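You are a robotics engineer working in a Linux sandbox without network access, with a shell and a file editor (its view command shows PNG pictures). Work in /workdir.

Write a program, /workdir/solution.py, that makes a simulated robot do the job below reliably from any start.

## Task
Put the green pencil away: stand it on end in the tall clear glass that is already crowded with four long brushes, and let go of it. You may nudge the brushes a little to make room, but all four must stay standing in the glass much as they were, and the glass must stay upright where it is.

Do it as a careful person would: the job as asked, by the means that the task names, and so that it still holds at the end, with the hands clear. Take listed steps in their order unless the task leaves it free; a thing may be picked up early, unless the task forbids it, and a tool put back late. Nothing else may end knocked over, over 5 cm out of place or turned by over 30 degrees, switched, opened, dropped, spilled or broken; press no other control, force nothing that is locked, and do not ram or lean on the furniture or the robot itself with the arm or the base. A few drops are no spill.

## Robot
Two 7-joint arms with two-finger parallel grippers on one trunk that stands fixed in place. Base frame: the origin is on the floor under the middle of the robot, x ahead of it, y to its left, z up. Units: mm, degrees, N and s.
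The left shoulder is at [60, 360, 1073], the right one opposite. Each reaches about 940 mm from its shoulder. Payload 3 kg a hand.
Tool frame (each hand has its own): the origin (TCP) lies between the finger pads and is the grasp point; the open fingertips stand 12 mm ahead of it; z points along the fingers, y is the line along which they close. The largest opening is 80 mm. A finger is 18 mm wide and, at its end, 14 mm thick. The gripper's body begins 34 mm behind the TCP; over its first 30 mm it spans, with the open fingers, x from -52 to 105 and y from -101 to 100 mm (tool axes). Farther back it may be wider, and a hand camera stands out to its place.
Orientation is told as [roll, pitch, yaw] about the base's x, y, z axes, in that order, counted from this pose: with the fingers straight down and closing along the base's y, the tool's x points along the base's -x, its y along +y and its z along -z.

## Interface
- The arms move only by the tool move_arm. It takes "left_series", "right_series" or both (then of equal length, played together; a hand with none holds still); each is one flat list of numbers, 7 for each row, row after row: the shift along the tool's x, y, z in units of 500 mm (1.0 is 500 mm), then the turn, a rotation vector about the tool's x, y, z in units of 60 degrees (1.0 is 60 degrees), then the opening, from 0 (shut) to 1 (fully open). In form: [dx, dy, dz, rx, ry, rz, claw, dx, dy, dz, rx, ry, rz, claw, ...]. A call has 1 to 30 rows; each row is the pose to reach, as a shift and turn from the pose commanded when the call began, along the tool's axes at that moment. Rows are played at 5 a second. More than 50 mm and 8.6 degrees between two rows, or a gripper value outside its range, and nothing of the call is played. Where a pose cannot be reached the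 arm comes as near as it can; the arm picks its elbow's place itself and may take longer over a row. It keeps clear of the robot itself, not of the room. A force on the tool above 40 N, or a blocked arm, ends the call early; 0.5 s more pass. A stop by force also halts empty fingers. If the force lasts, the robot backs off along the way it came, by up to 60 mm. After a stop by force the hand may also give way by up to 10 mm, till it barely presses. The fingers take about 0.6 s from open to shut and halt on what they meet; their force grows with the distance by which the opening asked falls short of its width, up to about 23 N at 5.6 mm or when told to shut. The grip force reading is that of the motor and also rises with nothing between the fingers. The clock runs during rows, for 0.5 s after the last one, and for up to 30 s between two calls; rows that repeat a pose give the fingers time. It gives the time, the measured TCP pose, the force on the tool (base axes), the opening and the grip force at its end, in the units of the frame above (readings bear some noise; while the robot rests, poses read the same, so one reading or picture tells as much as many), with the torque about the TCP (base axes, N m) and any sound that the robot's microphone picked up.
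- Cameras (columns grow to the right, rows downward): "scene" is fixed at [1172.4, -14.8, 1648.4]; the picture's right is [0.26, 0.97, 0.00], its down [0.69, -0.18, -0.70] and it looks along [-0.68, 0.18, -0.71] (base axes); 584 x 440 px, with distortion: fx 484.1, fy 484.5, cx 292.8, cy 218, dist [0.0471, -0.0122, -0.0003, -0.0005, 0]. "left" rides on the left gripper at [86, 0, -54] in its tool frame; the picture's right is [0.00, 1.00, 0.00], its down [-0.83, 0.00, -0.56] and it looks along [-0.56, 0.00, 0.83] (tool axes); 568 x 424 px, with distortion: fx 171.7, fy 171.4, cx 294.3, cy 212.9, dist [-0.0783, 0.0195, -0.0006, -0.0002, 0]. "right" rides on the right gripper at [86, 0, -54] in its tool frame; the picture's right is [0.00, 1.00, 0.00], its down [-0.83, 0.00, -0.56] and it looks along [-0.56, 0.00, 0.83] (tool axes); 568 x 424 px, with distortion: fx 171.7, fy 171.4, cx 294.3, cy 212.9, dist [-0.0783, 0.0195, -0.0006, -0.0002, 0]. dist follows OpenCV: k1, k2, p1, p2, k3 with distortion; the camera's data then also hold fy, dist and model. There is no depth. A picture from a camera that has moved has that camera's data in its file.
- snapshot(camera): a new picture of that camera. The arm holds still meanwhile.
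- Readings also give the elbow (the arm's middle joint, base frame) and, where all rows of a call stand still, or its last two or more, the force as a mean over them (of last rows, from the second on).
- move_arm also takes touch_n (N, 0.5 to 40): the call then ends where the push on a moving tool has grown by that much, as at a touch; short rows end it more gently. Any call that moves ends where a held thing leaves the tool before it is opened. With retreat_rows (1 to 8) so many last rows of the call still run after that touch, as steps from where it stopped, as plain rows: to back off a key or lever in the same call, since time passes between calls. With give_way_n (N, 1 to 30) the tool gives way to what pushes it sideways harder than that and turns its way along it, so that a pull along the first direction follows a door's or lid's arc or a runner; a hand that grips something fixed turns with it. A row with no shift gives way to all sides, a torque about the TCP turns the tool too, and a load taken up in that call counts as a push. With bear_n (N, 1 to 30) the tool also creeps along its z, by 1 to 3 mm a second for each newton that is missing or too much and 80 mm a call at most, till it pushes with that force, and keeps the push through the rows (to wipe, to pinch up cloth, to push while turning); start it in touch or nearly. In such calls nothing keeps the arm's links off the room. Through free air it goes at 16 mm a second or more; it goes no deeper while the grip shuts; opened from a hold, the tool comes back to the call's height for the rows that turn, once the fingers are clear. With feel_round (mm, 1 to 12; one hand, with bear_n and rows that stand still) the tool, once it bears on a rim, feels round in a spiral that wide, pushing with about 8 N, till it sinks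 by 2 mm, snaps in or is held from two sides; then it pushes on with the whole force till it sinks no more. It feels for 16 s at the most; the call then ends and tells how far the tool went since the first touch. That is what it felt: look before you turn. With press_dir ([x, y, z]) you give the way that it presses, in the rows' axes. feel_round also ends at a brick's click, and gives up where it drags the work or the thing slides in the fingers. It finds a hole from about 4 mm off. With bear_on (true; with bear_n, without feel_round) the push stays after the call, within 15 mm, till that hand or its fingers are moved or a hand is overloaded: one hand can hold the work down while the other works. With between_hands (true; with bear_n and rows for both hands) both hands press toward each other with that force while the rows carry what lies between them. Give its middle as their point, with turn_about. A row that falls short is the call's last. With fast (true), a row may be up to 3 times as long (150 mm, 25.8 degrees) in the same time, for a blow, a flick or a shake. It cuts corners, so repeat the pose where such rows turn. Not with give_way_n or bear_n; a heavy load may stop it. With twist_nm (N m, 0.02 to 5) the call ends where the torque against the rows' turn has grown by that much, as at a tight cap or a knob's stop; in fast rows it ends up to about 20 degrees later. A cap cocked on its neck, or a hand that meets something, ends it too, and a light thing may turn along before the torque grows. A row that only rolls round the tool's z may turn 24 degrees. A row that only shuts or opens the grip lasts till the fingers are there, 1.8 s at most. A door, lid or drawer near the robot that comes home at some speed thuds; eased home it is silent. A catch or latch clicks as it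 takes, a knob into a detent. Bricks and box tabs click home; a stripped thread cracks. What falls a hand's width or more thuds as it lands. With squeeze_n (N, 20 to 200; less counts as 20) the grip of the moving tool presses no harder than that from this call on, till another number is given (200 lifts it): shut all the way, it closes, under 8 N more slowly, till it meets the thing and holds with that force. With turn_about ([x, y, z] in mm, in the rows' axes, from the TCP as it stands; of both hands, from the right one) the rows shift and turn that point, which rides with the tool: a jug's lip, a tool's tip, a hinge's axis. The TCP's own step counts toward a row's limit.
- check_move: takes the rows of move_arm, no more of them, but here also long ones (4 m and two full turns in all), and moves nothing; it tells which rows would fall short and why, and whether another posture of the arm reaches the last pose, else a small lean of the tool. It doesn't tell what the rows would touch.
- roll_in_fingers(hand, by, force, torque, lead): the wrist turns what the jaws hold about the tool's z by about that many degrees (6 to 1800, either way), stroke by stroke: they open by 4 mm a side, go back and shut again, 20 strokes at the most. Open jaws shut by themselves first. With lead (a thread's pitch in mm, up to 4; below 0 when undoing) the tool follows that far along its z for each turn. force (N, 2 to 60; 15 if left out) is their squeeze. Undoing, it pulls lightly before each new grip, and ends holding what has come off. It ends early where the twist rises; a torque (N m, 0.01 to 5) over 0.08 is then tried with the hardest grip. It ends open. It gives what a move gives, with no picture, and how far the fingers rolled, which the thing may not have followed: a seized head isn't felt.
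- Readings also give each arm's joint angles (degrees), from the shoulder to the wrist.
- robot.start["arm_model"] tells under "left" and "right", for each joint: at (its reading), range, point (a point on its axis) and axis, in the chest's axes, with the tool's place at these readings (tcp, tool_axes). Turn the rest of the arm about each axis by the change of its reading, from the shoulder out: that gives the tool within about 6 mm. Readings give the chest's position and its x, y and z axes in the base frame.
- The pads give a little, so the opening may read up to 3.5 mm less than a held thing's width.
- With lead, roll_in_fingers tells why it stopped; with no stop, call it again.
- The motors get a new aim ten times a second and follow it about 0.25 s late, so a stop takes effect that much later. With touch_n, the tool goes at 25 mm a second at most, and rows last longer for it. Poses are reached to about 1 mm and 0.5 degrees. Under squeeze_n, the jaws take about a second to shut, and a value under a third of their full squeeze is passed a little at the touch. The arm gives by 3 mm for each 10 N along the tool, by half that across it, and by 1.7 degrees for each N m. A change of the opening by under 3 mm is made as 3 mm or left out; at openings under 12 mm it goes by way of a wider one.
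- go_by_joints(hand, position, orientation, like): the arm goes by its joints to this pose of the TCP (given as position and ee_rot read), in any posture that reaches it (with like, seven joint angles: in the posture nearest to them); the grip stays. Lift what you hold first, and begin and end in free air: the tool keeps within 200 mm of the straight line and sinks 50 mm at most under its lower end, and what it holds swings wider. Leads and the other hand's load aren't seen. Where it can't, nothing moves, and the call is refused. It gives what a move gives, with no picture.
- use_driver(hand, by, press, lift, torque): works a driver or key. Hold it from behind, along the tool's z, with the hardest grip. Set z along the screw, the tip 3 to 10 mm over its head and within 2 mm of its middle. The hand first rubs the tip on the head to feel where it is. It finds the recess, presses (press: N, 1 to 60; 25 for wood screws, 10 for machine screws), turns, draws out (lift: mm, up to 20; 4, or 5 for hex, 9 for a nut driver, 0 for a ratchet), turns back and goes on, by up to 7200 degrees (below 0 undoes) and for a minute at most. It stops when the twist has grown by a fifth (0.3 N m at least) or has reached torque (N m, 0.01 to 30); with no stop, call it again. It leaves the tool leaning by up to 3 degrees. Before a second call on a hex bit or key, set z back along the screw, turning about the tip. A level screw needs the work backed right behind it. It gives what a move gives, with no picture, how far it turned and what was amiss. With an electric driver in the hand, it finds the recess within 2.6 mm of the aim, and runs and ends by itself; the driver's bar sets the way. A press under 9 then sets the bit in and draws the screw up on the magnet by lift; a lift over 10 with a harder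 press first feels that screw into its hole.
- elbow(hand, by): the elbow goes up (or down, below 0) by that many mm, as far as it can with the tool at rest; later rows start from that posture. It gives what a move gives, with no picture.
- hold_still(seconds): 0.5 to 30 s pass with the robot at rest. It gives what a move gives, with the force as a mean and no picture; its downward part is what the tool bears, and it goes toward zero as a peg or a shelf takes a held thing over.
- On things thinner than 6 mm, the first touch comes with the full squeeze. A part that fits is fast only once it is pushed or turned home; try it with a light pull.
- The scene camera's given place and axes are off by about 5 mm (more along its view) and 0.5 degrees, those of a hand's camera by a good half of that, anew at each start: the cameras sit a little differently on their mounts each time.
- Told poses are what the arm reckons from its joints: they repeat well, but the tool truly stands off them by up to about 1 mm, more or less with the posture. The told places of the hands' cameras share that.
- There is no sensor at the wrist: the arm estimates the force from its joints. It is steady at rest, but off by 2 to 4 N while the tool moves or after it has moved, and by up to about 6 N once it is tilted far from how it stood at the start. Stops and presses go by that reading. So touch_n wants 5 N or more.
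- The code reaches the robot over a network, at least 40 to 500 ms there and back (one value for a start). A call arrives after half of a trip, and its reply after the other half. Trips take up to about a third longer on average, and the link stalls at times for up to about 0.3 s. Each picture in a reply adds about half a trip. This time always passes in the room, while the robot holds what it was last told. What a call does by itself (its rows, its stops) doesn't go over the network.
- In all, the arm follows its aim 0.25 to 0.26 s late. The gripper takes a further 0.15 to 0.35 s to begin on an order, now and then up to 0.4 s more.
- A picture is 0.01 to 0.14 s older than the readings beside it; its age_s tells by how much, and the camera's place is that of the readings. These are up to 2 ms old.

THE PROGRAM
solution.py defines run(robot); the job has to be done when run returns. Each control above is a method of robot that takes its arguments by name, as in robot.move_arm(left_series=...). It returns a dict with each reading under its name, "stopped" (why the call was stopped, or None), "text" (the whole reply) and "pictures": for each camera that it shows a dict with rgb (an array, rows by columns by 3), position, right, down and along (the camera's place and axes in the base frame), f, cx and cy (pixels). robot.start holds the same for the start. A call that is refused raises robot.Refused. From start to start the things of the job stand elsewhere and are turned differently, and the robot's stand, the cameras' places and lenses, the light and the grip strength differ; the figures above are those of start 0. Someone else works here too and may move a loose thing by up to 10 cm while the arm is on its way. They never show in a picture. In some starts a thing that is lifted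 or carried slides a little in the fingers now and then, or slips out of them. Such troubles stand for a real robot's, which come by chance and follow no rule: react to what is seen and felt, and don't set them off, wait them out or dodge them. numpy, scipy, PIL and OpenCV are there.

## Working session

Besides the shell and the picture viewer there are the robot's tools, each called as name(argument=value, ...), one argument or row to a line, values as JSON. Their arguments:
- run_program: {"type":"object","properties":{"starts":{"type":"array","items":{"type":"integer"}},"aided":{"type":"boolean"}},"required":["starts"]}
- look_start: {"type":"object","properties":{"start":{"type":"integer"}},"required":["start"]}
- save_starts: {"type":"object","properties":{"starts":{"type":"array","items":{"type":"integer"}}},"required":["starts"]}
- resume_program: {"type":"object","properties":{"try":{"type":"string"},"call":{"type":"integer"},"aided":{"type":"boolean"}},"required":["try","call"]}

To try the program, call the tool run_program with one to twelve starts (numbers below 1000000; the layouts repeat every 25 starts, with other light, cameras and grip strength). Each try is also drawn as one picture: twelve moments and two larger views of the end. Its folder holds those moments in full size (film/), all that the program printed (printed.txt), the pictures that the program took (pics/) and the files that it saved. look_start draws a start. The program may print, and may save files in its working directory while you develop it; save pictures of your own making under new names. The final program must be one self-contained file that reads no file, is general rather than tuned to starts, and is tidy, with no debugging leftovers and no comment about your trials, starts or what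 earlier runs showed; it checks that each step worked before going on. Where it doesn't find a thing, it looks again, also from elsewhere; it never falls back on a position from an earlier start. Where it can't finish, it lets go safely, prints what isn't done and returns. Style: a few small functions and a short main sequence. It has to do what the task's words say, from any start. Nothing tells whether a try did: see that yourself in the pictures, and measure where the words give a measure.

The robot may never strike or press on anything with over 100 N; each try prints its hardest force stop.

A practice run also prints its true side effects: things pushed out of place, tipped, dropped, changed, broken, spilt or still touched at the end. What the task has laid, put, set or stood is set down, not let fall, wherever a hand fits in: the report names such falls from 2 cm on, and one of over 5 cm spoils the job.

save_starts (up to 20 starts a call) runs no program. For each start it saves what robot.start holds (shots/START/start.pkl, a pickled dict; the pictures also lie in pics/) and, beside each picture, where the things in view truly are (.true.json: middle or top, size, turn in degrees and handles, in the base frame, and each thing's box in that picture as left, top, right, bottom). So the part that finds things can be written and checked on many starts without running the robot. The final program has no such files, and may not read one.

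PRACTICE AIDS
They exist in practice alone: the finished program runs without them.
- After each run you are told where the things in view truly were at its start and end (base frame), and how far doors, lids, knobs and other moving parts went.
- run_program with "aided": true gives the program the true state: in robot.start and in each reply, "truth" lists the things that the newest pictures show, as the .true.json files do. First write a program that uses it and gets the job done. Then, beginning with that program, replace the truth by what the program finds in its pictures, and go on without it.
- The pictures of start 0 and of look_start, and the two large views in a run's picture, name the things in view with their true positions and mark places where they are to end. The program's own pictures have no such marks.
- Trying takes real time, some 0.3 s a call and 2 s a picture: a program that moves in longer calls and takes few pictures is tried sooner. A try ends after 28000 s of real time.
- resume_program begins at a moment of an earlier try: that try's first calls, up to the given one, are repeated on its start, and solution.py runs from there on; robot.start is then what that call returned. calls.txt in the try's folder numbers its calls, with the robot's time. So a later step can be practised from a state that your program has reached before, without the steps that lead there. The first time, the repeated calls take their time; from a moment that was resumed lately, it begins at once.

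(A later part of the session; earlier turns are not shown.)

```bash
cd /workdir && wc -l dev/core.py dev/harness.py && sed -n 1,360p dev/core.py
```

```text
  692 dev/core.py
   72 dev/harness.py
  764 total
"""Stand the green pencil in the glass of brushes.

The pencil is taken by its eraser end, turned upright and lowered into the
free side of the glass.  If it lies so that this grip is out of reach, it is
first laid down in a better place.  Units: mm and degrees, in the base frame.
"""
from collections import namedtuple
from itertools import islice, product

import cv2
import numpy as np
from scipy import ndimage
from scipy.spatial.transform import Rotation

UP = np.array([0., 0., 1.])
FINGERS_DOWN = np.diag([-1., 1., -1.])
SIDE = {'left': 1, 'right': -1}
AREA = (500, -650), (1000, 750)                          # the part of the bench that is searched
BENCH, FLOOR, RIM, TIPS = 800., 813.5, 950., 1040.       # heights: bench, glass floor, rim, brush tips
CLEAR, HIGH = 1130., 1220.                               # travel heights: empty or level, pencil upright
SHOW = 720., 0., HIGH                                    # where the held pencil is looked at
LENGTH, GREEN, HOLD = 172., (24., 158.), 14.             # along the pencil, from its eraser end
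RESTING = [0, -21, -7, 126, -2, 75, -41]                 # the joint angles of a parked arm
ROUNDS = 20
HAND = np.array([                                        # boxes round the shut hand, in tool axes
    [[-9, -21, -8], [9, 21, 12]], [[-10, -29, -20], [10, 29, -8]], [[-11, -33, -34], [11, 33, -20]],
    [[-22, -102, -50], [22, 102, -34]], [[-32, -104, -100], [32, 104, -50]],
    [[-53, -20, -82], [-30, 20, -42]], [[72, -17, -82], [110, 17, -45]], [[30, -8, -100], [72, 8, -66]],
    [[-50, -100, -135], [50, 100, -100]], [[-55, -55, -270], [55, 55, -135]]], float)

Pose = namedtuple('Pose', 'p R')                         # the TCP and the tool's axes
Pencil = namedtuple('Pencil', 'end along')               # the eraser end and the way to the tip
Glass = namedtuple('Glass', 'centre brushes views')      # each brush as its foot and its tip
Placing = namedtuple('Placing', 'hand slant seat')
Plan = namedtuple('Plan', 'hand grip held route')        # held: the pencil in tool axes


class Mishap(Exception):
    """A step did not work out."""


# ---------------------------------------------------------------- geometry

def unit(vector):
    return vector / np.linalg.norm(vector)


def level(angle):
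    return np.array([np.cos(np.radians(angle)), np.sin(np.radians(angle)), 0.])


def heading(vector):
    return np.degrees(np.arctan2(vector[1], vector[0]))


def wrap(angle):
    return (angle + 180) % 360 - 180


def turn(vector):
    return Rotation.from_rotvec(vector, degrees=True).as_matrix()


def raised(pose, height):
    return Pose(pose.p + height * UP, pose.R)


def on(pencil, distance):
    """The points that lie at these distances from the pencil's eraser end."""
    return pencil.end + np.multiply.outer(distance, pencil.along)


def in_tool(pose, pencil):
    return Pencil((pencil.end - pose.p) @ pose.R, pencil.along @ pose.R)


def in_room(pose, held):
    return Pencil(pose.p + pose.R @ held.end, pose.R @ held.along)


def grip_pose(point, along, toward, slant):
    """The pose whose fingertips just pass the pencil at `point`, leaning back by `slant`."""
    c, s = np.cos(np.radians(slant)), np.sin(np.radians(slant))
    x, z = s * toward - c * along, c * toward + s * along
    return Pose(point - (12 * c + 9 * s - 4) * toward, np.c_[x, np.cross(z, x), z])


# ---------------------------------------------------------------- the arm's reach and room

def shoulder(hand):
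    return np.array([60., 360. * SIDE[hand], 1073.])


def stretch(hand, pose):
    """The distance from shoulder to wrist; the arm is straight at 719."""
    x, y, z = (shoulder(hand) - pose.p) @ pose.R
    return np.hypot(z + 207, np.hypot(x, y) - 88)


def wrist_turn(hand, pose):
    """About the angle of the last joint, which runs from -209 to 119."""
    x, y, _ = (shoulder(hand) + 450 * UP - pose.p) @ pose.R
    return wrap(SIDE[hand] * heading((x, y)) + 45) - 45


def bend(hand, pose):
    """By how much level fingers point aside from the arm; the wrist cannot pass through straight."""
    return wrap(heading(pose.R[:, 2]) - heading(pose.p - shoulder(hand)))


def handy(hand, pose, limit=708):
    return max(stretch(hand, pose), stretch(hand, raised(pose, 70))) < limit and -195 < wrist_turn(hand, pose) < 105


def aloft(hand, pose, height=CLEAR, limit=680):
    """The pose at a travel height, drawn in toward the shoulder as far as the reach asks."""
    pose = raised(pose, height - pose.p[2])
    while stretch(hand, pose) > limit:
        pose = Pose(pose.p + 5 * level(heading(shoulder(hand) - pose.p)), pose.R)
    return pose


def chart(hand, pose):
    """Position, swing and twist of a pose, the twist counted the way the wrist can turn."""
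    z = pose.R[:, 2]
    swing = np.cross(-UP, z) / np.sinc(np.arccos(np.clip(-z[2], -1, 1)) / np.pi) * 180 / np.pi
    near = heading(pose.p - shoulder(hand)) + SIDE[hand] * wrist_turn(hand, pose)
    return np.r_[pose.p, swing[:2], near + wrap(heading(-(turn(-swing) @ pose.R)[:, 0]) - near)]


def between(hand, poses, step, angle):
    """The poses after the first, filled in so that no step is longer than given."""
    path = []
    for a, b in zip(poses, poses[1:]):
        a, b = chart(hand, a), chart(hand, b)
        count = int(max(np.linalg.norm((b - a)[:3]) / step, np.linalg.norm((b - a)[3:]) / angle)) + 1
        path += [Pose(c[:3], turn([*c[3:5], 0]) @ turn(c[5] * UP) @ FINGERS_DOWN) for c in np.linspace(a, b, count + 1)[1:]]
    return path


def line_gap(line, points):
    return np.linalg.norm(points - on(line, np.clip((points - line.end) @ line.along, 0, LENGTH)), axis=1).min()


def hand_gap(pose, points):
    local = ((points - pose.p) @ pose.R)[:, None]
    return np.linalg.norm(local - np.clip(local, HAND[:, 0], HAND[:, 1]), axis=2).min()


def forearm_gap(hand, pose, points):
    z = pose.R[:, 2]
    back = unit(shoulder(hand) + 250 * UP - pose.p + 207 * z)
    wrist = pose.p - 207 * z + 88 * unit(back - z * (back @ z))
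    hub = wrist + 72 * SIDE[hand] * unit(np.cross(back, z))
    return min(line_gap(Pencil(start, back), points) for start in (wrist, hub)) - 64


def brush_points(glass, start, count):
    return np.concatenate([np.linspace(foot + start * (tip - foot), tip, count) for foot, tip in glass.brushes])


def pencil_gap(pencil, points):
    return min(line_gap(pencil, points), on(pencil, LENGTH)[2] - BENCH) - 4


def path_gap(hand, poses, glass, held=None):
    """How near the arm comes to the glass and its brushes, and a held pencil to these or the bench."""
    wall = [glass.centre + 30 * level(a) + z * UP for a in range(0, 360, 30) for z in np.linspace(BENCH, RIM, 8)]
    points = np.r_[wall, brush_points(glass, .65, 6)]
    return min(min(hand_gap(pose, points), forearm_gap(hand, pose, points),
                   pencil_gap(in_room(pose, held), points) if held else np.inf)
               for pose in poses[:1] + between(hand, poses, 20, 8))


# ---------------------------------------------------------------- seeing

def project(picture, points):
    """The rows and columns at which the points are seen."""
    local = (points - picture['position']) @ np.array([picture[axis] for axis in ('right', 'down', 'along')]).T
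    x, y = np.moveaxis(local[..., :2] / np.maximum(local[..., 2:], 1), -1, 0)
    k1, k2, p1, p2, k3 = picture['dist']
    r = np.minimum(x * x + y * y, 5)
    gain = 1 + r * (k1 + r * (k2 + r * k3)) + 2 * (p1 * y + p2 * x)
    return np.array([picture['fy'] * (y * gain + p1 * r) + picture['cy'], picture['f'] * (x * gain + p2 * r) + picture['cx']])


def sample(picture, image, points):
    """The image's values at the points; 0 outside the picture."""
    return ndimage.map_coordinates(image, project(picture, points), order=1)


def tone(picture, red, green, blue):
    """A mix of the logarithms of the colours, so that contrasts do not depend on the light."""
    return np.log(picture['rgb'] + 8.) @ (red, green, blue)


def greenness(picture):
    return tone(picture, -.7, 1, -.3)


def plane(low, high, height, step):
    x, y = np.mgrid[low[0]:high[0]:step, low[1]:high[1]:step]
    return np.dstack([x, y, np.full(x.shape, height)])


def see_rim(pictures, low, high, step):
    """The foot of the likeliest thin dark ring at the rim's height, and the share of it that shows."""
    grid, inside = plane(np.subtract(low, 40), np.add(high, 40), RIM, step), np.s_[int(40 / step):-int(40 / step)]
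    score = 0
    for picture in pictures:
        light = sample(picture, tone(picture, 0, 1, 0), grid)
        for angle in range(0, 360, 10):
            inner, ring, outer = (np.roll(light, -np.round(r / step * level(angle)[:2]).astype(int), (0, 1)) for r in (25, 31, 37))
            score += np.clip((np.minimum(inner, outer) - ring) / .15, 0, 1) * (ring > 1) / (36 * len(pictures))
    score = ndimage.gaussian_filter(score, 1 / step)[inside, inside]
    return grid[inside, inside].reshape(-1, 3)[score.argmax()] * (1, 1, 0), score.max()


def see_sticks(views, images, centre, top, count, rests=(23.5,)):
    """The best lines from the floor of the glass up to `top` that stand out in all images, with their scores."""
    feet = [foot for foot in plane((-24, -24), (25, 25), FLOOR, 4).reshape(-1, 3) if np.hypot(*foot[:2]) < 25]
    rests = [r * level(angle) + RIM * UP for r in rests for angle in range(0, 360, 4)]
    lines = centre + np.array([(foot, foot + (rest - foot) * (top - FLOOR) / (RIM - FLOOR)) for foot in feet for rest in rests])
    points = lines[:, :1] + np.linspace(.25, .95, 24)[:, None] * np.diff(lines, axis=1)
    seen = np.array([sample(view, np.clip(image, 0, 1), points) for view, image in zip(views, images)])
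    score = np.sort(seen, axis=0)[:2].mean((0, 2))
    found = []
    for _ in range(count):
        best = score.argmax()
        found.append((lines[best], score[best]))
        score[np.linalg.norm(points - points[best], axis=2)[:, 8:].min(1) < 6] = 0
    return found


def see_glass(views, guess):
    """The glass and its brushes from views all round it; the camera's mounting error cancels between them."""
    guess, _ = see_rim(views, guess - 40, guess + 40, 2)
    rims, scores = zip(*(see_rim([view], guess - 12, guess + 12, .5) for view in views))
    if np.mean(scores) < .35:
        return None
    centre = np.mean(rims, axis=0)
    views = [dict(view, position=view['position'] + centre - rim) for view, rim in zip(views, rims)]
    dark = [ndimage.black_tophat(ndimage.gaussian_filter(tone(view, 0, 1, 0), .5), 15) / .6 for view in views]
    brushes = [line for line, score in see_sticks(views, dark, centre, TIPS, 4) if score > .35]
    return Glass(centre, np.array(brushes), views) if len(brushes) > 1 else None


def pencil_stands_in(glass):
    bench, green = plane(glass.centre - (0, 100, 0), glass.centre + 100, BENCH, 5), []
    for view in glass.views:
        image = ndimage.gaussian_filter(tone(view, -.5, 1, -.5), .7)
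        green.append((image - np.median(sample(view, image, bench)) - .03) / .12)
    return see_sticks(glass.views, green, glass.centre, FLOOR + 145, 1, (10, 17, 23.5))[0][1] > .08


def green_streak(picture):
    """The likeliest pencil-sized green streak on the bench: its score, its middle and its heading."""
    grid = plane(*AREA, BENCH + 4, 2)
    ridge = np.clip(ndimage.white_tophat(sample(picture, greenness(picture), grid), 9) / .2, 0, 1)
    around, found = plane((-70, -70), (71, 71), 0, 2), []
    for angle in range(0, 180, 3):
        short, off = np.abs(around @ level(angle)) < 66, np.abs(around @ level(angle + 90))
        line, flanks = short & (off < 2.5), short & (off > 8) & (off < 13)
        score = cv2.filter2D(ridge.astype(np.float32), -1, line / line.sum() - flanks / flanks.sum())
        found.append((score.max(), grid.reshape(-1, 3)[score.argmax()], angle))
    return max(found, key=lambda streak: streak[0])


def see_pencil(picture):
    """The pencil lying on the bench, or None unless the picture shows all of it."""
    score, middle, angle = green_streak(picture)
    if score < .6:
        return None
    s, w = np.mgrid[-100:100, -8:9]
    green = sample(picture, greenness(picture), middle + s[..., None] * level(angle) + w[..., None] * level(angle + 90))
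    green = np.maximum(green - np.median(green[:, [0, -1]]), 1e-3)
    profile = ndimage.gaussian_filter1d(green[:, 5:-5].mean(1), 1.5)
    body = np.flatnonzero(profile > np.median(profile[40:160]) / 2)
    body = max(np.split(body, np.flatnonzero(np.diff(body) > 30) + 1), key=len)
    axis = np.polyfit(s[body].ravel(), w[body].ravel(), 1, w=green[body].ravel())
    first, last = (middle + e * level(angle) + np.polyval(axis, e) * level(angle + 90) for e in s[body[[0, -1]], 0])
    ways = [Pencil((first + last) / 2 - np.mean(GREEN) * along, along) for along in (unit(last - first), unit(first - last))]
    pink = [sample(picture, tone(picture, .3, -1, .7), on(way, np.arange(3, 20))).mean() for way in ways]
    whole = abs(np.linalg.norm(last - first) - np.ptp(GREEN)) < 8 and np.ptp(pink) > .04
    return ways[np.argmax(pink)] if whole else None


def see_sag(picture, pose, held):
    """The angle by which the pencil has pivoted in the fingers, or None if it is not seen there."""
    across = unit(np.cross(pose.R @ held.along, picture['position'] - pose.p))
    angles = np.arange(-16, 26, .25)
    lines = np.array([on(in_room(Pose(pose.p, pose.R @ turn([0, a, 0])), held), np.arange(45, 155, 2)) for a in angles])
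    green = sample(picture, greenness(picture), lines[:, None] + np.arange(-26, 26.1, .5)[:, None, None] * across)
    ridge = ndimage.gaussian_filter1d(green[:, 18:-18] - np.maximum(green[:, :-36], green[:, 36:]), 3, axis=1)
    if np.mean(ridge > .05, axis=2).max() < .75:
        return None
    score = np.maximum(ridge, 0).mean(2).max(1)
    return np.average(angles, weights=np.maximum(score - .85 * score.max(), 0))


def bench_room(pictures, pencil, glass):
    """A function that tells how far points of the bench are from its edge and from things on it."""
    grid, beside = plane(*AREA, BENCH, 5), np.cross(UP, pencil.along)
    line = on(pencil, np.arange(0, LENGTH, 5))
    seeds = np.r_[line[::2] + np.copysign(25, beside[0]) * beside, [glass.centre + 60 * level(a) for a in range(-60, 61, 10)]]

    def at(chart, points):
        return ndimage.map_coordinates(chart, (points - grid[0, 0]).T[:2] / 5, order=0)

    def seeded(smooth):
        patches = ndimage.label(ndimage.binary_opening(smooth, iterations=2))[0]
        return np.isin(patches, np.flatnonzero(np.bincount(at(patches, seeds))[1:] > 3) + 1)

    votes = 0
    for picture in pictures:
        light, warmth = (sample(picture, ndimage.gaussian_filter(tone(picture, *mix), .7), grid) for mix in ((0, 1, 0), (1, 0, -1)))
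        edges = np.hypot(*(ndimage.gaussian_gradient_magnitude(chart, .7) for chart in (light, warmth)))
        votes += seeded((edges < .04) & (light > 1))
    under_pencil = np.linalg.norm(grid[:, :, None] - line, axis=3).min(2) < 24
    room = 5 * ndimage.distance_transform_edt(np.pad(seeded((votes > 1) | under_pencil), 1))[1:-1, 1:-1]
    return lambda points: at(room, points).min()


# ---------------------------------------------------------------- planning

def failures(pose, failed):
    """How often a step has gone wrong at about this pose."""
    return sum(np.linalg.norm(pose.p - p) < 20 and np.trace(pose.R.T @ R) > 2.8 for p, R in failed)


def placings(glass, failed):
    """The best poses for holding the pencil in the glass, leaning away from the brushes."""
    brushes = brush_points(glass, 0, 24)
    swept = np.concatenate([brush_points(glass, .65, 9)] + [glass.brushes[:, 1] - drop * UP for drop in range(10, 120, 10)])
    found = []
    for side, (foot, rest) in product(range(0, 360, 15), ((9, 16), (4, 19), (0, 22))):
        along = unit((foot - rest) * level(side) + (FLOOR - RIM) * UP)
        pencil = Pencil(glass.centre + foot * level(side) + FLOOR * UP - LENGTH * along, along)
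        room = line_gap(pencil, brushes) - 7
        for way, slant in product(range(0, 360, 6) if room > 0 else (), (0, 10, 20)):
            seat = grip_pose(on(pencil, HOLD), along, unit(level(way) - along * (level(way) @ along)), slant)
            gap = hand_gap(seat, swept) - 4
            for hand in SIDE:
                far = max(stretch(hand, seat), stretch(hand, raised(seat, 160)))
                bent = abs(bend(hand, seat))
                if far < 712 and bent > 25 and gap > -3:
                    cost = max(0, far - 670) / 6 + max(0, 55 - bent) / 5 + rest / 8 - min(gap, 14) - min(room, 10)
                    found.append((cost + 4 * failures(seat, failed), (hand, slant, way // 18), Placing(hand, slant, seat)))
    best = {}
    for cost, kind, placing in sorted(found, key=lambda entry: entry[0]):
        best.setdefault(kind, (cost, placing))
    return [placing for cost, placing in best.values() if cost < min(entry[0] for entry in best.values()) + 3]


def approach(hand, grip):
    return [aloft(hand, grip), raised(grip, 70), grip]


def upright(hand, seat, place):
    """The pose at this place with the pencil hanging down and the wrist bent to the same side as at the seat."""
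```

```bash
cd /workdir && sed -n 360,760p dev/core.py
```

```text
    """The pose at this place with the pencil hanging down and the wrist bent to the same side as at the seat."""
    pose = Pose(np.array(place, float), seat.R)
    return Pose(pose.p, turn((np.copysign(35, bend(hand, seat)) - bend(hand, pose)) * UP) @ seat.R)


def watching(hand):
    """The pose from which this hand's camera looks level at the pencil that is shown."""
    return Pose(np.array([595., 285 * SIDE[hand], 1210]), turn(-66 * SIDE[hand] * UP) @ turn([0, -48, 0]) @ FINGERS_DOWN)


def rises(hand, grip, held, seat, glass):
    """Ways up from the bench: one that turns the pencil upright low over it, if there is room, and a high one."""
    for aside in (0, -100, 100, -200, 200):
        low = upright(hand, seat, (800, grip.p[1] + aside, 1050))
        rise = [raised(grip, 70), low, raised(low, HIGH - 1050)]
        if stretch(hand, low) < 690 and path_gap(hand, rise, glass, held) > 35:
            yield rise
            break
    yield [raised(grip, 70), aloft(hand, grip), aloft(hand, grip, CLEAR + 40)]


def direct_plans(pencil, glass, options, failed):
    """Ways to take the pencil by its eraser end and stand it in the glass."""
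    for hand, slant, seat in options:
        grip = grip_pose(on(pencil, HOLD), pencil.along, -UP, slant)
        if handy(hand, grip) and not failures(grip, failed) and path_gap(hand, approach(hand, grip), glass) > 20:
            held = in_tool(grip, pencil)
            for rise in rises(hand, grip, held, seat, glass):
                route = [*rise, upright(hand, seat, SHOW), aloft(hand, seat, HIGH, 710), raised(seat, 165)]
                if path_gap(hand, route, glass, held) > -3:
                    yield Plan(hand, grip, held, route + [seat])


def relay_grips(pencil, glass, taker, failed):
    """Grips anywhere along the pencil, surest first; a skewed one turns the pencil as it shuts."""
    found = []
    for hand, way, off, slant, skew in product(SIDE, (1, -1), (0, 30, 60), (0, 12, 22), (0, 25, -25, 50, -50)):
        point, swing = on(pencil, LENGTH / 2 - way * off), turn(skew * UP)
        grip = grip_pose(point, way * swing @ pencil.along, -UP, slant)
        if handy(hand, grip, 712) and (gap := path_gap(hand, approach(hand, grip), glass)) > 5:
            cost = off / 6 + slant / 4 + 2 * abs(skew) + max(0, stretch(hand, grip) - 690) + 2 * max(0, 35 - gap) + 10 * (hand != taker)
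            held = in_tool(grip, Pencil(point + swing @ (pencil.end - point), swing @ pencil.along))
            found.append((cost + 30 * failures(grip, failed), Plan(hand, grip, held, [])))
    return [plan for _, plan in sorted(found, key=lambda entry: entry[0])]


def good_lies(glass, placing, room):
    """Places on bare bench from which the placing is easy, each with its cost."""
    hand, slant, seat = placing
    for x, y, angle in product(range(625, 876, 25), range(-450, 551, 50), range(0, 360, 15)):
        lie = Pencil(np.array([x, y, BENCH + 4]) - LENGTH / 2 * level(angle), level(angle))
        space = room(on(lie, np.arange(-20, LENGTH + 5, 12)))
        if space > 30 and line_gap(lie, glass.centre[None] + BENCH * UP) > 110:
            grip = grip_pose(on(lie, HOLD), lie.along, -UP, slant)
            if handy(hand, grip, 690) and -170 < wrist_turn(hand, grip) < 80:
                change = chart(hand, grip) - chart(hand, seat)
                yield (np.hypot(*change[:2]) + abs(change[5])) / 15 - min(space, 80) / 2, lie


def relay_plans(pencil, glass, placing, room, failed):
    """Ways to lay the pencil down in a better place, each with the place."""
    lies = list(good_lies(glass, placing, room))
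    for hand, grip, held, _ in relay_grips(pencil, glass, placing.hand, failed)[:8]:
        lays = []
        for cost, lie in lies:
            axes = turn((heading(lie.along) - heading(grip.R @ held.along)) * UP) @ grip.R
            lay = Pose(lie.end - axes @ held.end, axes)
            if handy(hand, lay, 700):
                change = chart(hand, lay) - chart(hand, grip)
                lays.append((cost + (np.hypot(*change[:2]) + abs(change[5])) / 20 + 30 * failures(lay, failed), lay, lie))
        for high, (_, lay, lie) in product((False, True), sorted(lays, key=lambda entry: entry[0])[:24:2]):
            route = [raised(grip, 30), *([*approach(hand, grip)[1::-1], *approach(hand, lay)[:2]] if high else []), raised(lay, 30)]
            if path_gap(hand, route[high:], glass, held) > 15 and path_gap(hand, approach(hand, lay), glass) > 25:
                yield Plan(hand, grip, held, route + [lay]), lie


# ---------------------------------------------------------------- moving

class Rig:
    """The robot and its last readings, moved by poses in the base frame."""

    def __init__(self, robot):
        self.robot, self.now, self.claw = robot, robot.start, dict.fromkeys(SIDE, 1.)
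        self.taken = None                                # the plan by which the pencil is held

    def pose(self, hand):
        axes = Rotation.from_euler('xyz', self.now[hand + '_ee_rot'], degrees=True).as_matrix() @ FINGERS_DOWN
        return Pose(np.array(self.now[hand + '_position'], float), axes)

    def series(self, hand, path):
        p0, R0 = self.pose(hand)
        rows = [(*(p - p0) @ R0 / 500, *Rotation.from_matrix(R0.T @ R).as_rotvec(degrees=True) / 60, self.claw[hand]) for p, R in path]
        return {hand + '_series': np.ravel(rows).tolist()}

    def reaches(self, plan):
        path = between(plan.hand, [self.pose(plan.hand), *approach(plan.hand, plan.grip), *plan.route], 300, 40)
        try:
            return 'every row is in reach' in self.robot.check_move(**self.series(plan.hand, path))['text']
        except self.robot.Refused:
            return False

    def move(self, hand, *poses, step=40, **touch):
        """Go through the poses; with touch_n, end early at a touch and tell whether there was one."""
        path = between(hand, [self.pose(hand), *poses], step, 7)
        for part in (path[first:first + 24] for first in range(0, len(path), 24)):
            self.now = self.robot.move_arm(**self.series(hand, part), **touch)
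            if self.taken and not self.holds():
                raise Mishap('the pencil has slipped out of the fingers')
            if self.now['stopped']:
                if touch and 'force on the tool changed' in self.now['stopped']:
                    return True
                raise Mishap(self.now['stopped'])
            miss = chart(hand, self.pose(hand)) - chart(hand, part[-1])
            if np.linalg.norm(miss[:3]) > 8 or np.linalg.norm(wrap(miss[3:])) > 5:
                raise Mishap('the arm fell short of its pose')
        return False

    def rest(self, hand):
        """Go to the waiting place by the joints, which also brings the elbow back to its usual place."""
        place, yaw = [500, 420 * SIDE[hand], 1170], -35 * SIDE[hand]
        try:
            self.now = self.robot.go_by_joints(hand=hand, position=place, orientation=[0, 0, yaw], like=RESTING)
        except self.robot.Refused:
            self.move(hand, Pose(np.array(place), turn(yaw * UP) @ FINGERS_DOWN))
        if self.now['stopped']:
            raise Mishap(self.now['stopped'])

    def grip(self, hand, opening):
        self.claw[hand], self.taken = opening / 80, None
        self.now = self.robot.move_arm(**self.series(hand, [self.pose(hand)] * 5))

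    def holds(self):
        return self.taken and self.now[self.taken.hand + '_opening'] > 3 and 'left the tool' not in (self.now['stopped'] or '')

    def look(self, camera):
        return self.robot.snapshot(camera=camera)['pictures'][camera]


def park(rig, hand):
    """Rise straight up, then go and wait in front of the bench."""
    pose = rig.pose(hand)
    height, straight = (CLEAR, 70) if pose.R[2, 2] < -.8 else (HIGH, 160)
    if pose.p[2] < height - 10:
        rig.move(hand, raised(pose, min(height - pose.p[2], straight)), aloft(hand, pose, height, 710))
    if np.abs(np.subtract(rig.now[hand + '_joint angles'], RESTING)).max() > 10:
        rig.rest(hand)


def views_around(rig, point):
    """Three pictures from above the point, a third of a turn apart, by the nearer hand."""
    hand, other = sorted(SIDE, key=lambda side: np.linalg.norm(point - shoulder(side)))
    park(rig, other)
    rig.claw[hand], views = 1., []
    for wrist in (90, -30, -150)[::1 if wrist_turn(hand, rig.pose(hand)) > -60 else -1]:
        yaw = heading(point - shoulder(hand)) + SIDE[hand] * wrist
        rig.move(hand, aloft(hand, Pose(point, turn(yaw * UP) @ FINGERS_DOWN)))
        views.append(rig.look(hand))
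    return views


def lookouts(rig, scene):
    """Pictures to search in: the scene camera's, then those from places all along the bench."""
    yield [scene]
    for y in (0, 280, -280, 520, -520):
        yield views_around(rig, np.array([720., y, 0]))


def find_glass(rig, scene):
    for pictures in lookouts(rig, scene):
        guess, score = see_rim(pictures, *AREA, 2)
        if score > .28 and (glass := see_glass(views_around(rig, guess), guess)):
            return glass


def alike(pencil, others):
    return [other for other in others if np.linalg.norm(other.end - pencil.end) < 25 and other.along @ pencil.along > .99]


def find_pencil(rig, scene):
    """The pencil, measured from right above it, and the pictures taken there."""
    for pictures in lookouts(rig, scene):
        score, guess, _ = max(map(green_streak, pictures), key=lambda streak: streak[0])
        if score > .5:
            views = views_around(rig, guess)
            near, far = (list(filter(None, map(see_pencil, group))) for group in (views, pictures))
            for pencil in near:
                if len(alike(pencil, near + far)) > 1:
                    end, along = np.mean(alike(pencil, near), axis=0)
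                    return Pencil(end, unit(along)), views
    return None, []


def choose_plan(rig, pencil, glass, pictures, failed):
    """A plan that the arm confirms, and whether it ends in the glass."""
    options = placings(glass, failed)

    def direct(lying):
        return next(filter(rig.reaches, islice(direct_plans(lying, glass, options, failed), 12)), None)

    if plan := direct(pencil):
        return plan, True
    room = bench_room(pictures, pencil, glass)
    for placing in options[:6]:
        for plan, lie in islice(relay_plans(pencil, glass, placing, room, failed), 8):
            if rig.reaches(plan) and direct(lie):
                return plan, False
    return None, False


def lower(rig, hand, pose):
    """Go down gently till the fingertips meet the bench; tell whether they did."""
    rig.move(hand, raised(pose, 18), step=20)
    return rig.move(hand, raised(pose, -6), step=3, touch_n=5)


def pick_up(rig, plan, failed):
    rig.claw[plan.hand] = 28 / 80
    rig.move(plan.hand, *approach(plan.hand, plan.grip)[:2])
    if not lower(rig, plan.hand, plan.grip):
        rig.move(plan.hand, plan.grip)
    rig.grip(plan.hand, 0)
    if not 4 < rig.now[plan.hand + '_opening'] < 10:
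        failed.append(plan.grip)
        rig.grip(plan.hand, 28)
        raise Mishap('the fingers did not shut on the pencil')
    rig.taken = plan
    rig.move(plan.hand, plan.route[0], step=15)


def lay_down(rig, hand, route):
    rig.move(hand, *route[:-1])
    if not lower(rig, hand, route[-1]) and route[-1] is not rig.taken.grip:
        raise Mishap('no bench was felt under the pencil')
    rig.grip(hand, 24)


def check_hang(rig, plan):
    """By how much the upright pencil has pivoted in the fingers, as the other hand's camera sees it."""
    other = min(SIDE, key=lambda side: side == plan.hand)
    rig.claw[other] = 1.
    rig.move(other, watching(other))
    sag = see_sag(rig.look(other), rig.pose(plan.hand), plan.held)
    park(rig, other)
    if sag is None or abs(sag) > 15:
        raise Mishap('the pencil does not hang in the fingers as it should')
    return sag if abs(sag) > 1 else 0


def check_glass(rig, scene, glass):
    """Make sure that the scene camera does not see the glass elsewhere than it did."""
    (before, was), (after, now) = (see_rim([p], glass.centre - 150, glass.centre + 150, 1) for p in (scene, rig.look('scene')))
    if min(was, now) > .4 and np.linalg.norm(after - before) > 5:
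        raise Mishap('the glass has moved')


def stand_in_glass(rig, plan, scene, glass):
    """Turn the pencil upright, see how it hangs, lower it to the floor of the glass and let go."""
    hand = plan.hand
    rig.move(hand, *plan.route[1:-3])
    sag = check_hang(rig, plan)
    check_glass(rig, scene, glass)
    top, hover, seat = (Pose(p, R @ turn([0, -sag, 0])) for p, R in plan.route[-3:])
    rig.move(hand, top, hover, step=30)
    if rig.move(hand, raised(seat, 14), step=10, touch_n=8):
        raise Mishap('something is in the way in the glass')
    rig.move(hand, raised(seat, -9), step=3, touch_n=5)
    rig.grip(hand, 15)
    rig.move(hand, raised(seat, 40), step=8)
    rig.move(hand, hover, top)


def clear_hands(rig):
    """Park both hands, after putting the pencil back where it lay if it is still held."""
    if rig.holds():
        hand, grip = rig.taken.hand, rig.taken.grip
        park(rig, hand)
        lay_down(rig, hand, [aloft(hand, grip, CLEAR + 40), *approach(hand, grip)])
    rig.taken = None
    for hand in SIDE:
        park(rig, hand)


# ---------------------------------------------------------------- the job

def verdict(first, glass):
    """How the job stands, now that the pencil does not lie on the bench."""
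    if not pencil_stands_in(glass):
        return 'Not done: the pencil was found neither on the bench nor in the glass.'
    shifts = np.linalg.norm(first.brushes[:, None, 1] - glass.brushes[:, 1], axis=2).min(1)
    if np.linalg.norm(glass.centre - first.centre) > 15:
        return 'The pencil stands in the glass, but the glass is not where it was.'
    if len(glass.brushes) < 4 or shifts.max() > 25:
        return 'The pencil stands in the glass, but not all four brushes are seen as they were.'
    return 'Done: the pencil stands in the glass, and the brushes are as they were.'


def put_pencil_away(rig):
    """Look, then act, round after round, till the pencil is seen in the glass; tell how it ended."""
    first, failed, brought = None, [], False
    for _ in range(ROUNDS):
        try:
            clear_hands(rig)
            scene = rig.look('scene')
            if not (glass := find_glass(rig, scene)):
                return 'Not done: the glass of brushes was not found.'
            first = first or glass
            pencil, views = (None, []) if brought and pencil_stands_in(glass) else find_pencil(rig, scene)
            if not pencil:
                return verdict(first, glass)
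            clear_hands(rig)
            plan, direct = choose_plan(rig, pencil, glass, [scene, *views, *glass.views], failed)
            if not plan:
                return 'Not done: no safe way was found to take the pencil to the glass.'
            pick_up(rig, plan, failed)
            if direct:
                brought = True
                stand_in_glass(rig, plan, scene, glass)
            else:
                lay_down(rig, plan.hand, plan.route[1:])
        except (Mishap, rig.robot.Refused) as why:
            print('Trying again:', why)
            if rig.holds():
                failed.append(rig.taken.route[-1])
    return 'Not done: the pencil has not been seen standing in the glass.'


def run(robot):
    rig = Rig(robot)
    print(put_pencil_away(rig))
    try:
        clear_hands(rig)
    except (Mishap, robot.Refused) as why:
        print('The hands could not be cleared:', why)
```

```bash
cd /workdir && cat dev/harness.py; ls; ls dev; ls runs 2>/dev/null | tail -20
```

```text
# ======== development logging ========
import pickle as _pk, traceback as _tb, time as _time
_run, _LOG = run, []
_F = open('trace.txt', 'w')
def _say(*a, loud=False):
    print(*a, file=_F, flush=True)
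    if loud: print(*a)
def _thing(truth, name): return [t for t in truth or [] if t['name'] == name]
class _Proxy:
    def __init__(s, r): s.r, s.start, s.Refused, s.truth, s.checks, s.seen = r, r.start, r.Refused, r.start.get('truth'), 0, None
    def __getattr__(s, n): return getattr(s.r, n)
    def check_move(s, **k):
        o = s.r.check_move(**k); s.checks += 1
        _say('  check', len(list(k.values())[0]) // 7, o['text'][:230]); return o
    def snapshot(s, camera):
        o = s.r.snapshot(camera=camera); s.truth = o.get('truth'); rig = _RIG[0]
        _LOG.append(dict(name='/'.join(f.name for f in _tb.extract_stack()[-5:-2]), cam=camera, pic=o['pictures'][camera], truth=s.truth, t=rig.now['t'],
                         poses={h: tuple(rig.pose(h)) for h in SIDE}, held=rig.taken and (rig.taken.hand, tuple(rig.taken.held))))
        return o
_RIG = []
_move, _grip = Rig.move, Rig.grip
def _state(rig, h):
    out = ''
    things = rig.now.get('truth')
    st = [x['centre'][:2] for x in _thing(things, 'tall glass') + _thing(things, 'art brush')]
    if len(st) == 5:
        if rig.robot.seen is not None and np.abs(np.array(st) - rig.robot.seen).max() > 1.5: _say('GLASS CHANGED', (np.array(st) - rig.robot.seen).tolist(), loud=True)
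        rig.robot.seen = np.array(st)
    for t in _thing(things, 'pencil'):
        if rig.taken:
            pose = rig.pose(h); c = (np.array(t['centre']) - pose.p) @ pose.R; e = on(rig.taken.held, 86)
            out = f' inhand {(c - e).round(1)} sag {np.degrees(np.arctan2(c[2], -c[0]) - np.arctan2(e[2], -e[0])):.1f}'
    return out
def _m(rig, h, *poses, **k):
    _RIG[:] = [rig]
    try: return _move(rig, h, *poses, **k)
    finally:
        n = rig.now
        _say(_tb.extract_stack()[-2].name, h, rig.pose(h).p, 'err', (rig.pose(h).p - poses[-1].p).round(1), np.round(n[h + '_joint angles']).astype(int), 'F', n[h + '_contact_force'], 'open', n[h + '_opening'], 't', n['t'], _state(rig, h), (n['stopped'] or '')[:200])
def _g(rig, h, o):
    _grip(rig, h, o); _say('grip', o, rig.now[h + '_opening'], 'F', rig.now[h + '_contact_force'], rig.pose(h).p)
_rest = Rig.rest
def _r(rig, h):
    _RIG[:] = [rig]; t = rig.now['t']
    try: _rest(rig, h)
    finally: _say('rest', h, rig.pose(h).p, np.round(rig.now[h + '_joint angles']).astype(int), 'dt', round(rig.now['t'] - t, 1), _state(rig, h), rig.now['text'][:150].replace('\n', ' | '))
Rig.move, Rig.grip, Rig.rest = _m, _g, _r
def _wrap(name, tell):
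    f = globals()[name]
    def g(*a, **k):
        t = _time.process_time(); o = f(*a, **k); _say(name, tell(o, *a), f'[{_time.process_time() - t:.1f}s]', loud=True); return o
    globals()[name] = g
def _tg(o, rig, scene):
    t = _thing(rig.robot.truth, 'tall glass')
    return o and f'{o.centre[:2]} n{len(o.brushes)} ' + (f"err {o.centre[:2] - t[0]['centre'][:2]}" if t else '')
def _tp(o, rig, scene):
    t, p = _thing(rig.robot.truth, 'pencil'), o[0]
    if p and t:
        a = level(t[0]['yaw']); d = on(p, 86) - t[0]['centre']
        return f"{on(p, 86)[:2]} {heading(p.along):.0f} err {d @ a:.1f} {d @ np.cross(UP, a):.1f} {wrap(heading(p.along) - t[0]['yaw']):.1f}"
    return p and f'{on(p, 86)[:2]} {heading(p.along):.0f}'
def _tc(o, rig, *a):
    p, d = o; n, rig.robot.checks = rig.robot.checks, 0
    return p and f"{'DIRECT' if d else 'RELAY'} {p.hand} slant {np.degrees(np.arcsin(abs(p.held.along[2]))):.0f} {'low' if d and p.route[1].p[2] < 1100 else 'n' + str(len(p.route))} to {p.route[-1].p[:2].round()} way {heading(p.route[-1].R[:, 2]):.0f} checks {n}"
_wrap('find_glass', _tg); _wrap('find_pencil', _tp); _wrap('choose_plan', _tc)
_wrap('see_sag', lambda o, *a: f'{o}' + _state(_RIG[0], _RIG[0].taken.hand))
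def run(robot):
    np.set_printoptions(suppress=True, precision=1, linewidth=200)
    try: _run(_Proxy(robot))
    finally: _pk.dump(_LOG, open('log.pkl', 'wb'))
dev
pics
runs
shots
solution.py
start0
trace.txt
aided1.py
aided2.py
base.py
case38.py
core.py
core_v1.py
core_v2.py
cover.py
geo.py
harness.py
held.py
margins.py
out.png
out29.png
see.py
vis.py
009_start29
009_start30
009_start32
009_start33
009_start35
009_start36
009_start37
009_start38
012_start25
012_start28
012_start29
012_start32
012_start36
012_start37
013_start25
013_start28
013_start29
013_start30
013_start36
013_start37
```

```bash
cd /workdir && cat dev/core.py dev/harness.py > solution.py && python -c "import ast;ast.parse(open('solution.py').read())" && cat dev/case38.py dev/cover.py dev/margins.py dev/vis.py
```

```text
import sys,pickle; sys.path.insert(0,'dev')
from core import *
np.set_printoptions(suppress=True, precision=1, linewidth=200)
L=pickle.load(open('runs/009_start38/log.pkl','rb'))
G=[e['pic'] for e in L if 'find_glass' in e['name']][-3:]
V=[e['pic'] for e in L if 'find_pencil' in e['name']][-3:]
scene=[e['pic'] for e in L if e['cam']=='scene'][-1]
glass=see_glass(G,np.array([741.,231,0]))
pencil=Pencil(np.array([717.4,156.3,804])-86*level(-48),level(-48))
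opts=placings(glass,[]); print([(o.hand,o.slant,round(heading(o.seat.R[:,2]))) for o in opts])
for p in relay_grips(pencil,glass,opts[0].hand,[])[:10]:
    print(p.hand,p.grip.p,'z',p.grip.R[:,2],'yaw',round(heading(-p.grip.R[:,0])),'gap',round(path_gap(p.hand,approach(p.hand,p.grip),glass)),'held',p.held.end,'up',round(path_gap(p.hand,approach(p.hand,p.grip)[::-1][1:],glass,p.held)))
room=bench_room([scene,*V,*glass.views],pencil,glass)
for o in opts[:6]: print(len(list(good_lies(glass,o,room))),len(list(islice(relay_plans(pencil,glass,o,room,[]),8))))
wall=[glass.centre+30*level(a)+z*UP for a in range(0,360,30) for z in np.linspace(BENCH,RIM,8)]
pts=np.r_[wall,brush_points(glass,.65,6)]
for way,off,slant in product((1,-1),(-60,0,60,75),(0,12,22,35)):
    g=grip_pose(on(pencil,86-way*off),way*pencil.along,-UP,slant)
    print(way,off,slant,'stretch',round(stretch('left',g)),'wrist',round(wrist_turn('left',g)),'hand',round(hand_gap(g,pts)),'arm',round(forearm_gap('left',g,pts)),'path',round(path_gap('left',approach('left',g),glass)))
import sys,time; sys.path.insert(0,'dev')
from core import *
from multiprocessing import Pool
def true_glass(x,y,yaw):
    c=np.array([x,y,0.])
    return Glass(c,np.array([[c+r0*level(a0+yaw)+FLOOR*UP,c+r1*level(a1+yaw)+TIPS*UP] for (r0,a0),(r1,a1) in [((14,18),(31,17)),((14,50),(31,47)),((15,100),(30,96)),((10,200),(39,116))]]),[])
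def job(a):
    x,y=a; out=''
    for yaw in range(0,360,20):
        o=placings(true_glass(x,y,yaw)); out+=f'{min(len(o),99):3d}'
    return f'{x} {y:5d} {out}'
if __name__=='__main__':
    print(' '*9,''.join(f'{(y+65)%360//10:3d}' for y in range(0,360,20)),'(brush side /10)')
    with Pool(2) as P:
        for r in P.imap(job,[(x,y) for x in (780,820,860,900) for y in (-100,0,120,250,450)]): print(r,flush=True)
import sys, glob, pickle, numpy as np
sys.path.insert(0,'dev')
from core import *
np.set_printoptions(suppress=True, precision=2, linewidth=200)
def sticks(views, images, centre, top, count, rests, mix):
    feet = [foot for foot in plane((-24, -24), (25, 25), FLOOR, 4).reshape(-1, 3) if np.hypot(*foot[:2]) < 25]
    rests = [r * level(angle) + RIM * UP for r in rests for angle in range(0, 360, 4)]
    lines = centre + np.array([(foot, foot + (rest - foot) * (top - FLOOR) / (RIM - FLOOR)) for foot in feet for rest in rests])
    points = lines[:, :1] + np.linspace(.25, .95, 24)[:, None] * np.diff(lines, axis=1)
    seen = np.array([sample(view, np.clip(image, 0, 1), points) for view, image in zip(views, images)])
    score = mix(seen)
    found = []
    for _ in range(count):
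        best = score.argmax()
        found.append((lines[best], score[best]))
        score[np.linalg.norm(points - points[best], axis=2)[:, 8:].min(1) < 6] = 0
    return found
for f in sorted(sum((glob.glob(f'runs/{p}_start*/log.pkl') for p in sys.argv[1:]),[])):
    L=pickle.load(open(f,'rb'))
    G=[e for e in L if 'find_glass' in e['name'] and e['cam']!='scene']
    for i in range(0,len(G)-2,3):
        views=[e['pic'] for e in G[i:i+3]]
        tr=G[i+2]['truth'] or []
        g=[t for t in tr if t['name']=='tall glass']
        if not g: continue
        guess=np.array([*g[0]['centre'][:2],0.])
        p=[t for t in tr if t['name']=='pencil']
        inside=bool(p) and p[0]['centre'][2]>850
        glass=see_glass(views,guess)
        if not glass: print(f,i,'no glass'); continue
        B=np.array([t['centre'] for t in tr if t['name']=='art brush'])[:,:2]-guess[:2]
        mids=glass.brushes.mean(1)[:,:2]-glass.centre[:2]
        err=np.linalg.norm(B[:,None]-mids,axis=2).min(1)
        bench, green = plane(glass.centre - (0, 100, 0), glass.centre + 100, BENCH, 5), []
        for view in glass.views:
            image = ndimage.gaussian_filter(tone(view, -.5, 1, -.5), .7)
            green.append((image - np.median(sample(view, image, bench)) - .03) / .12)
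        a=sticks(glass.views, green, glass.centre, FLOOR + 145, 1, (10, 17, 23.5), lambda s:np.median(s,0).mean(1))[0][1]
        b=sticks(glass.views, green, glass.centre, FLOOR + 145, 1, (10, 17, 23.5), lambda s:np.sort(s,0)[:2].mean((0,2)))[0][1]
        c=sticks(glass.views, green, glass.centre, FLOOR + 145, 1, (10, 17, 23.5), lambda s:(s.min(0)+s.mean(0)).mean(1)/2)[0][1]
        dark=[ndimage.black_tophat(ndimage.gaussian_filter(tone(v,0,1,0),.5),15)/.6 for v in glass.views]
        sc=np.array([s for _,s in see_sticks(glass.views,dark,glass.centre,TIPS,6)])
        print(f.split('/')[1],i,'brush err',err,sc,'IN ' if inside else 'out',np.array([a,b,c]))
import numpy as np, cv2, json, pickle, glob
from PIL import Image
def load(f):
    d=json.load(open(f[:-4]+'.json')); d={k:(np.array(v,float) if isinstance(v,list) else v) for k,v in d.items()}
    d['rgb']=np.array(Image.open(f).convert('RGB')); return d
def project(pic,P):
    P=np.asarray(P,float); c=(P-pic['position'])@np.array([pic['right'],pic['down'],pic['along']]).T
    x,y=c[...,0]/c[...,2],c[...,1]/c[...,2]; k1,k2,p1,p2,k3=pic['dist']; r=x*x+y*y
    g=1+k1*r+k2*r*r+k3*r**3
    return np.stack([pic['f']*(x*g+2*p1*x*y+p2*(r+2*x*x))+pic['cx'],pic['fy']*(y*g+p1*(r+2*y*y)+2*p2*x*y)+pic['cy']],-1)
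def crop(pic,c,r,z,pts=None):
    x0,y0=int(c[0]-r),int(c[1]-r)
    im=Image.fromarray(pic['rgb']).crop((x0,y0,x0+2*r,y0+2*r)).resize((2*r*z,2*r*z),Image.BICUBIC)
    im=np.array(im)
    if pts is not None:
        for u,v in pts: cv2.circle(im,(int((u-x0+.5)*z),int((v-y0+.5)*z)),1,(0,200,255),-1)
    return im
def sheet(ims,n,f):
    H=max(i.shape[0] for i in ims);W=max(i.shape[1] for i in ims)
    M=np.zeros((H*((len(ims)+n-1)//n),W*n,3),np.uint8)
    for j,i in enumerate(ims):
        if i.ndim==2: i=np.dstack([i]*3)
        M[H*(j//n):H*(j//n)+i.shape[0],W*(j%n):W*(j%n)+i.shape[1]]=i
    Image.fromarray(M).save(f)
def rays(pic,uv):
    K=np.array([[pic['f'],0,pic['cx']],[0,pic['fy'],pic['cy']],[0,0,1.]])
    n=cv2.undistortPointsIter(np.asarray(uv,float).reshape(-1,1,2),K,np.asarray(pic['dist'],float),None,None,(3,50,1e-9)).reshape(-1,2)
    d=np.c_[n,np.ones(len(n))]@np.array([pic['right'],pic['down'],pic['along']])
    return d/np.linalg.norm(d,axis=1,keepdims=True)
def tri(obs):
    A=0;b=0
    for p,uv in obs:
        d=rays(p,[uv])[0]; M=np.eye(3)-np.outer(d,d); A=A+M; b=b+M@p['position']
    return np.linalg.solve(A,b)
```

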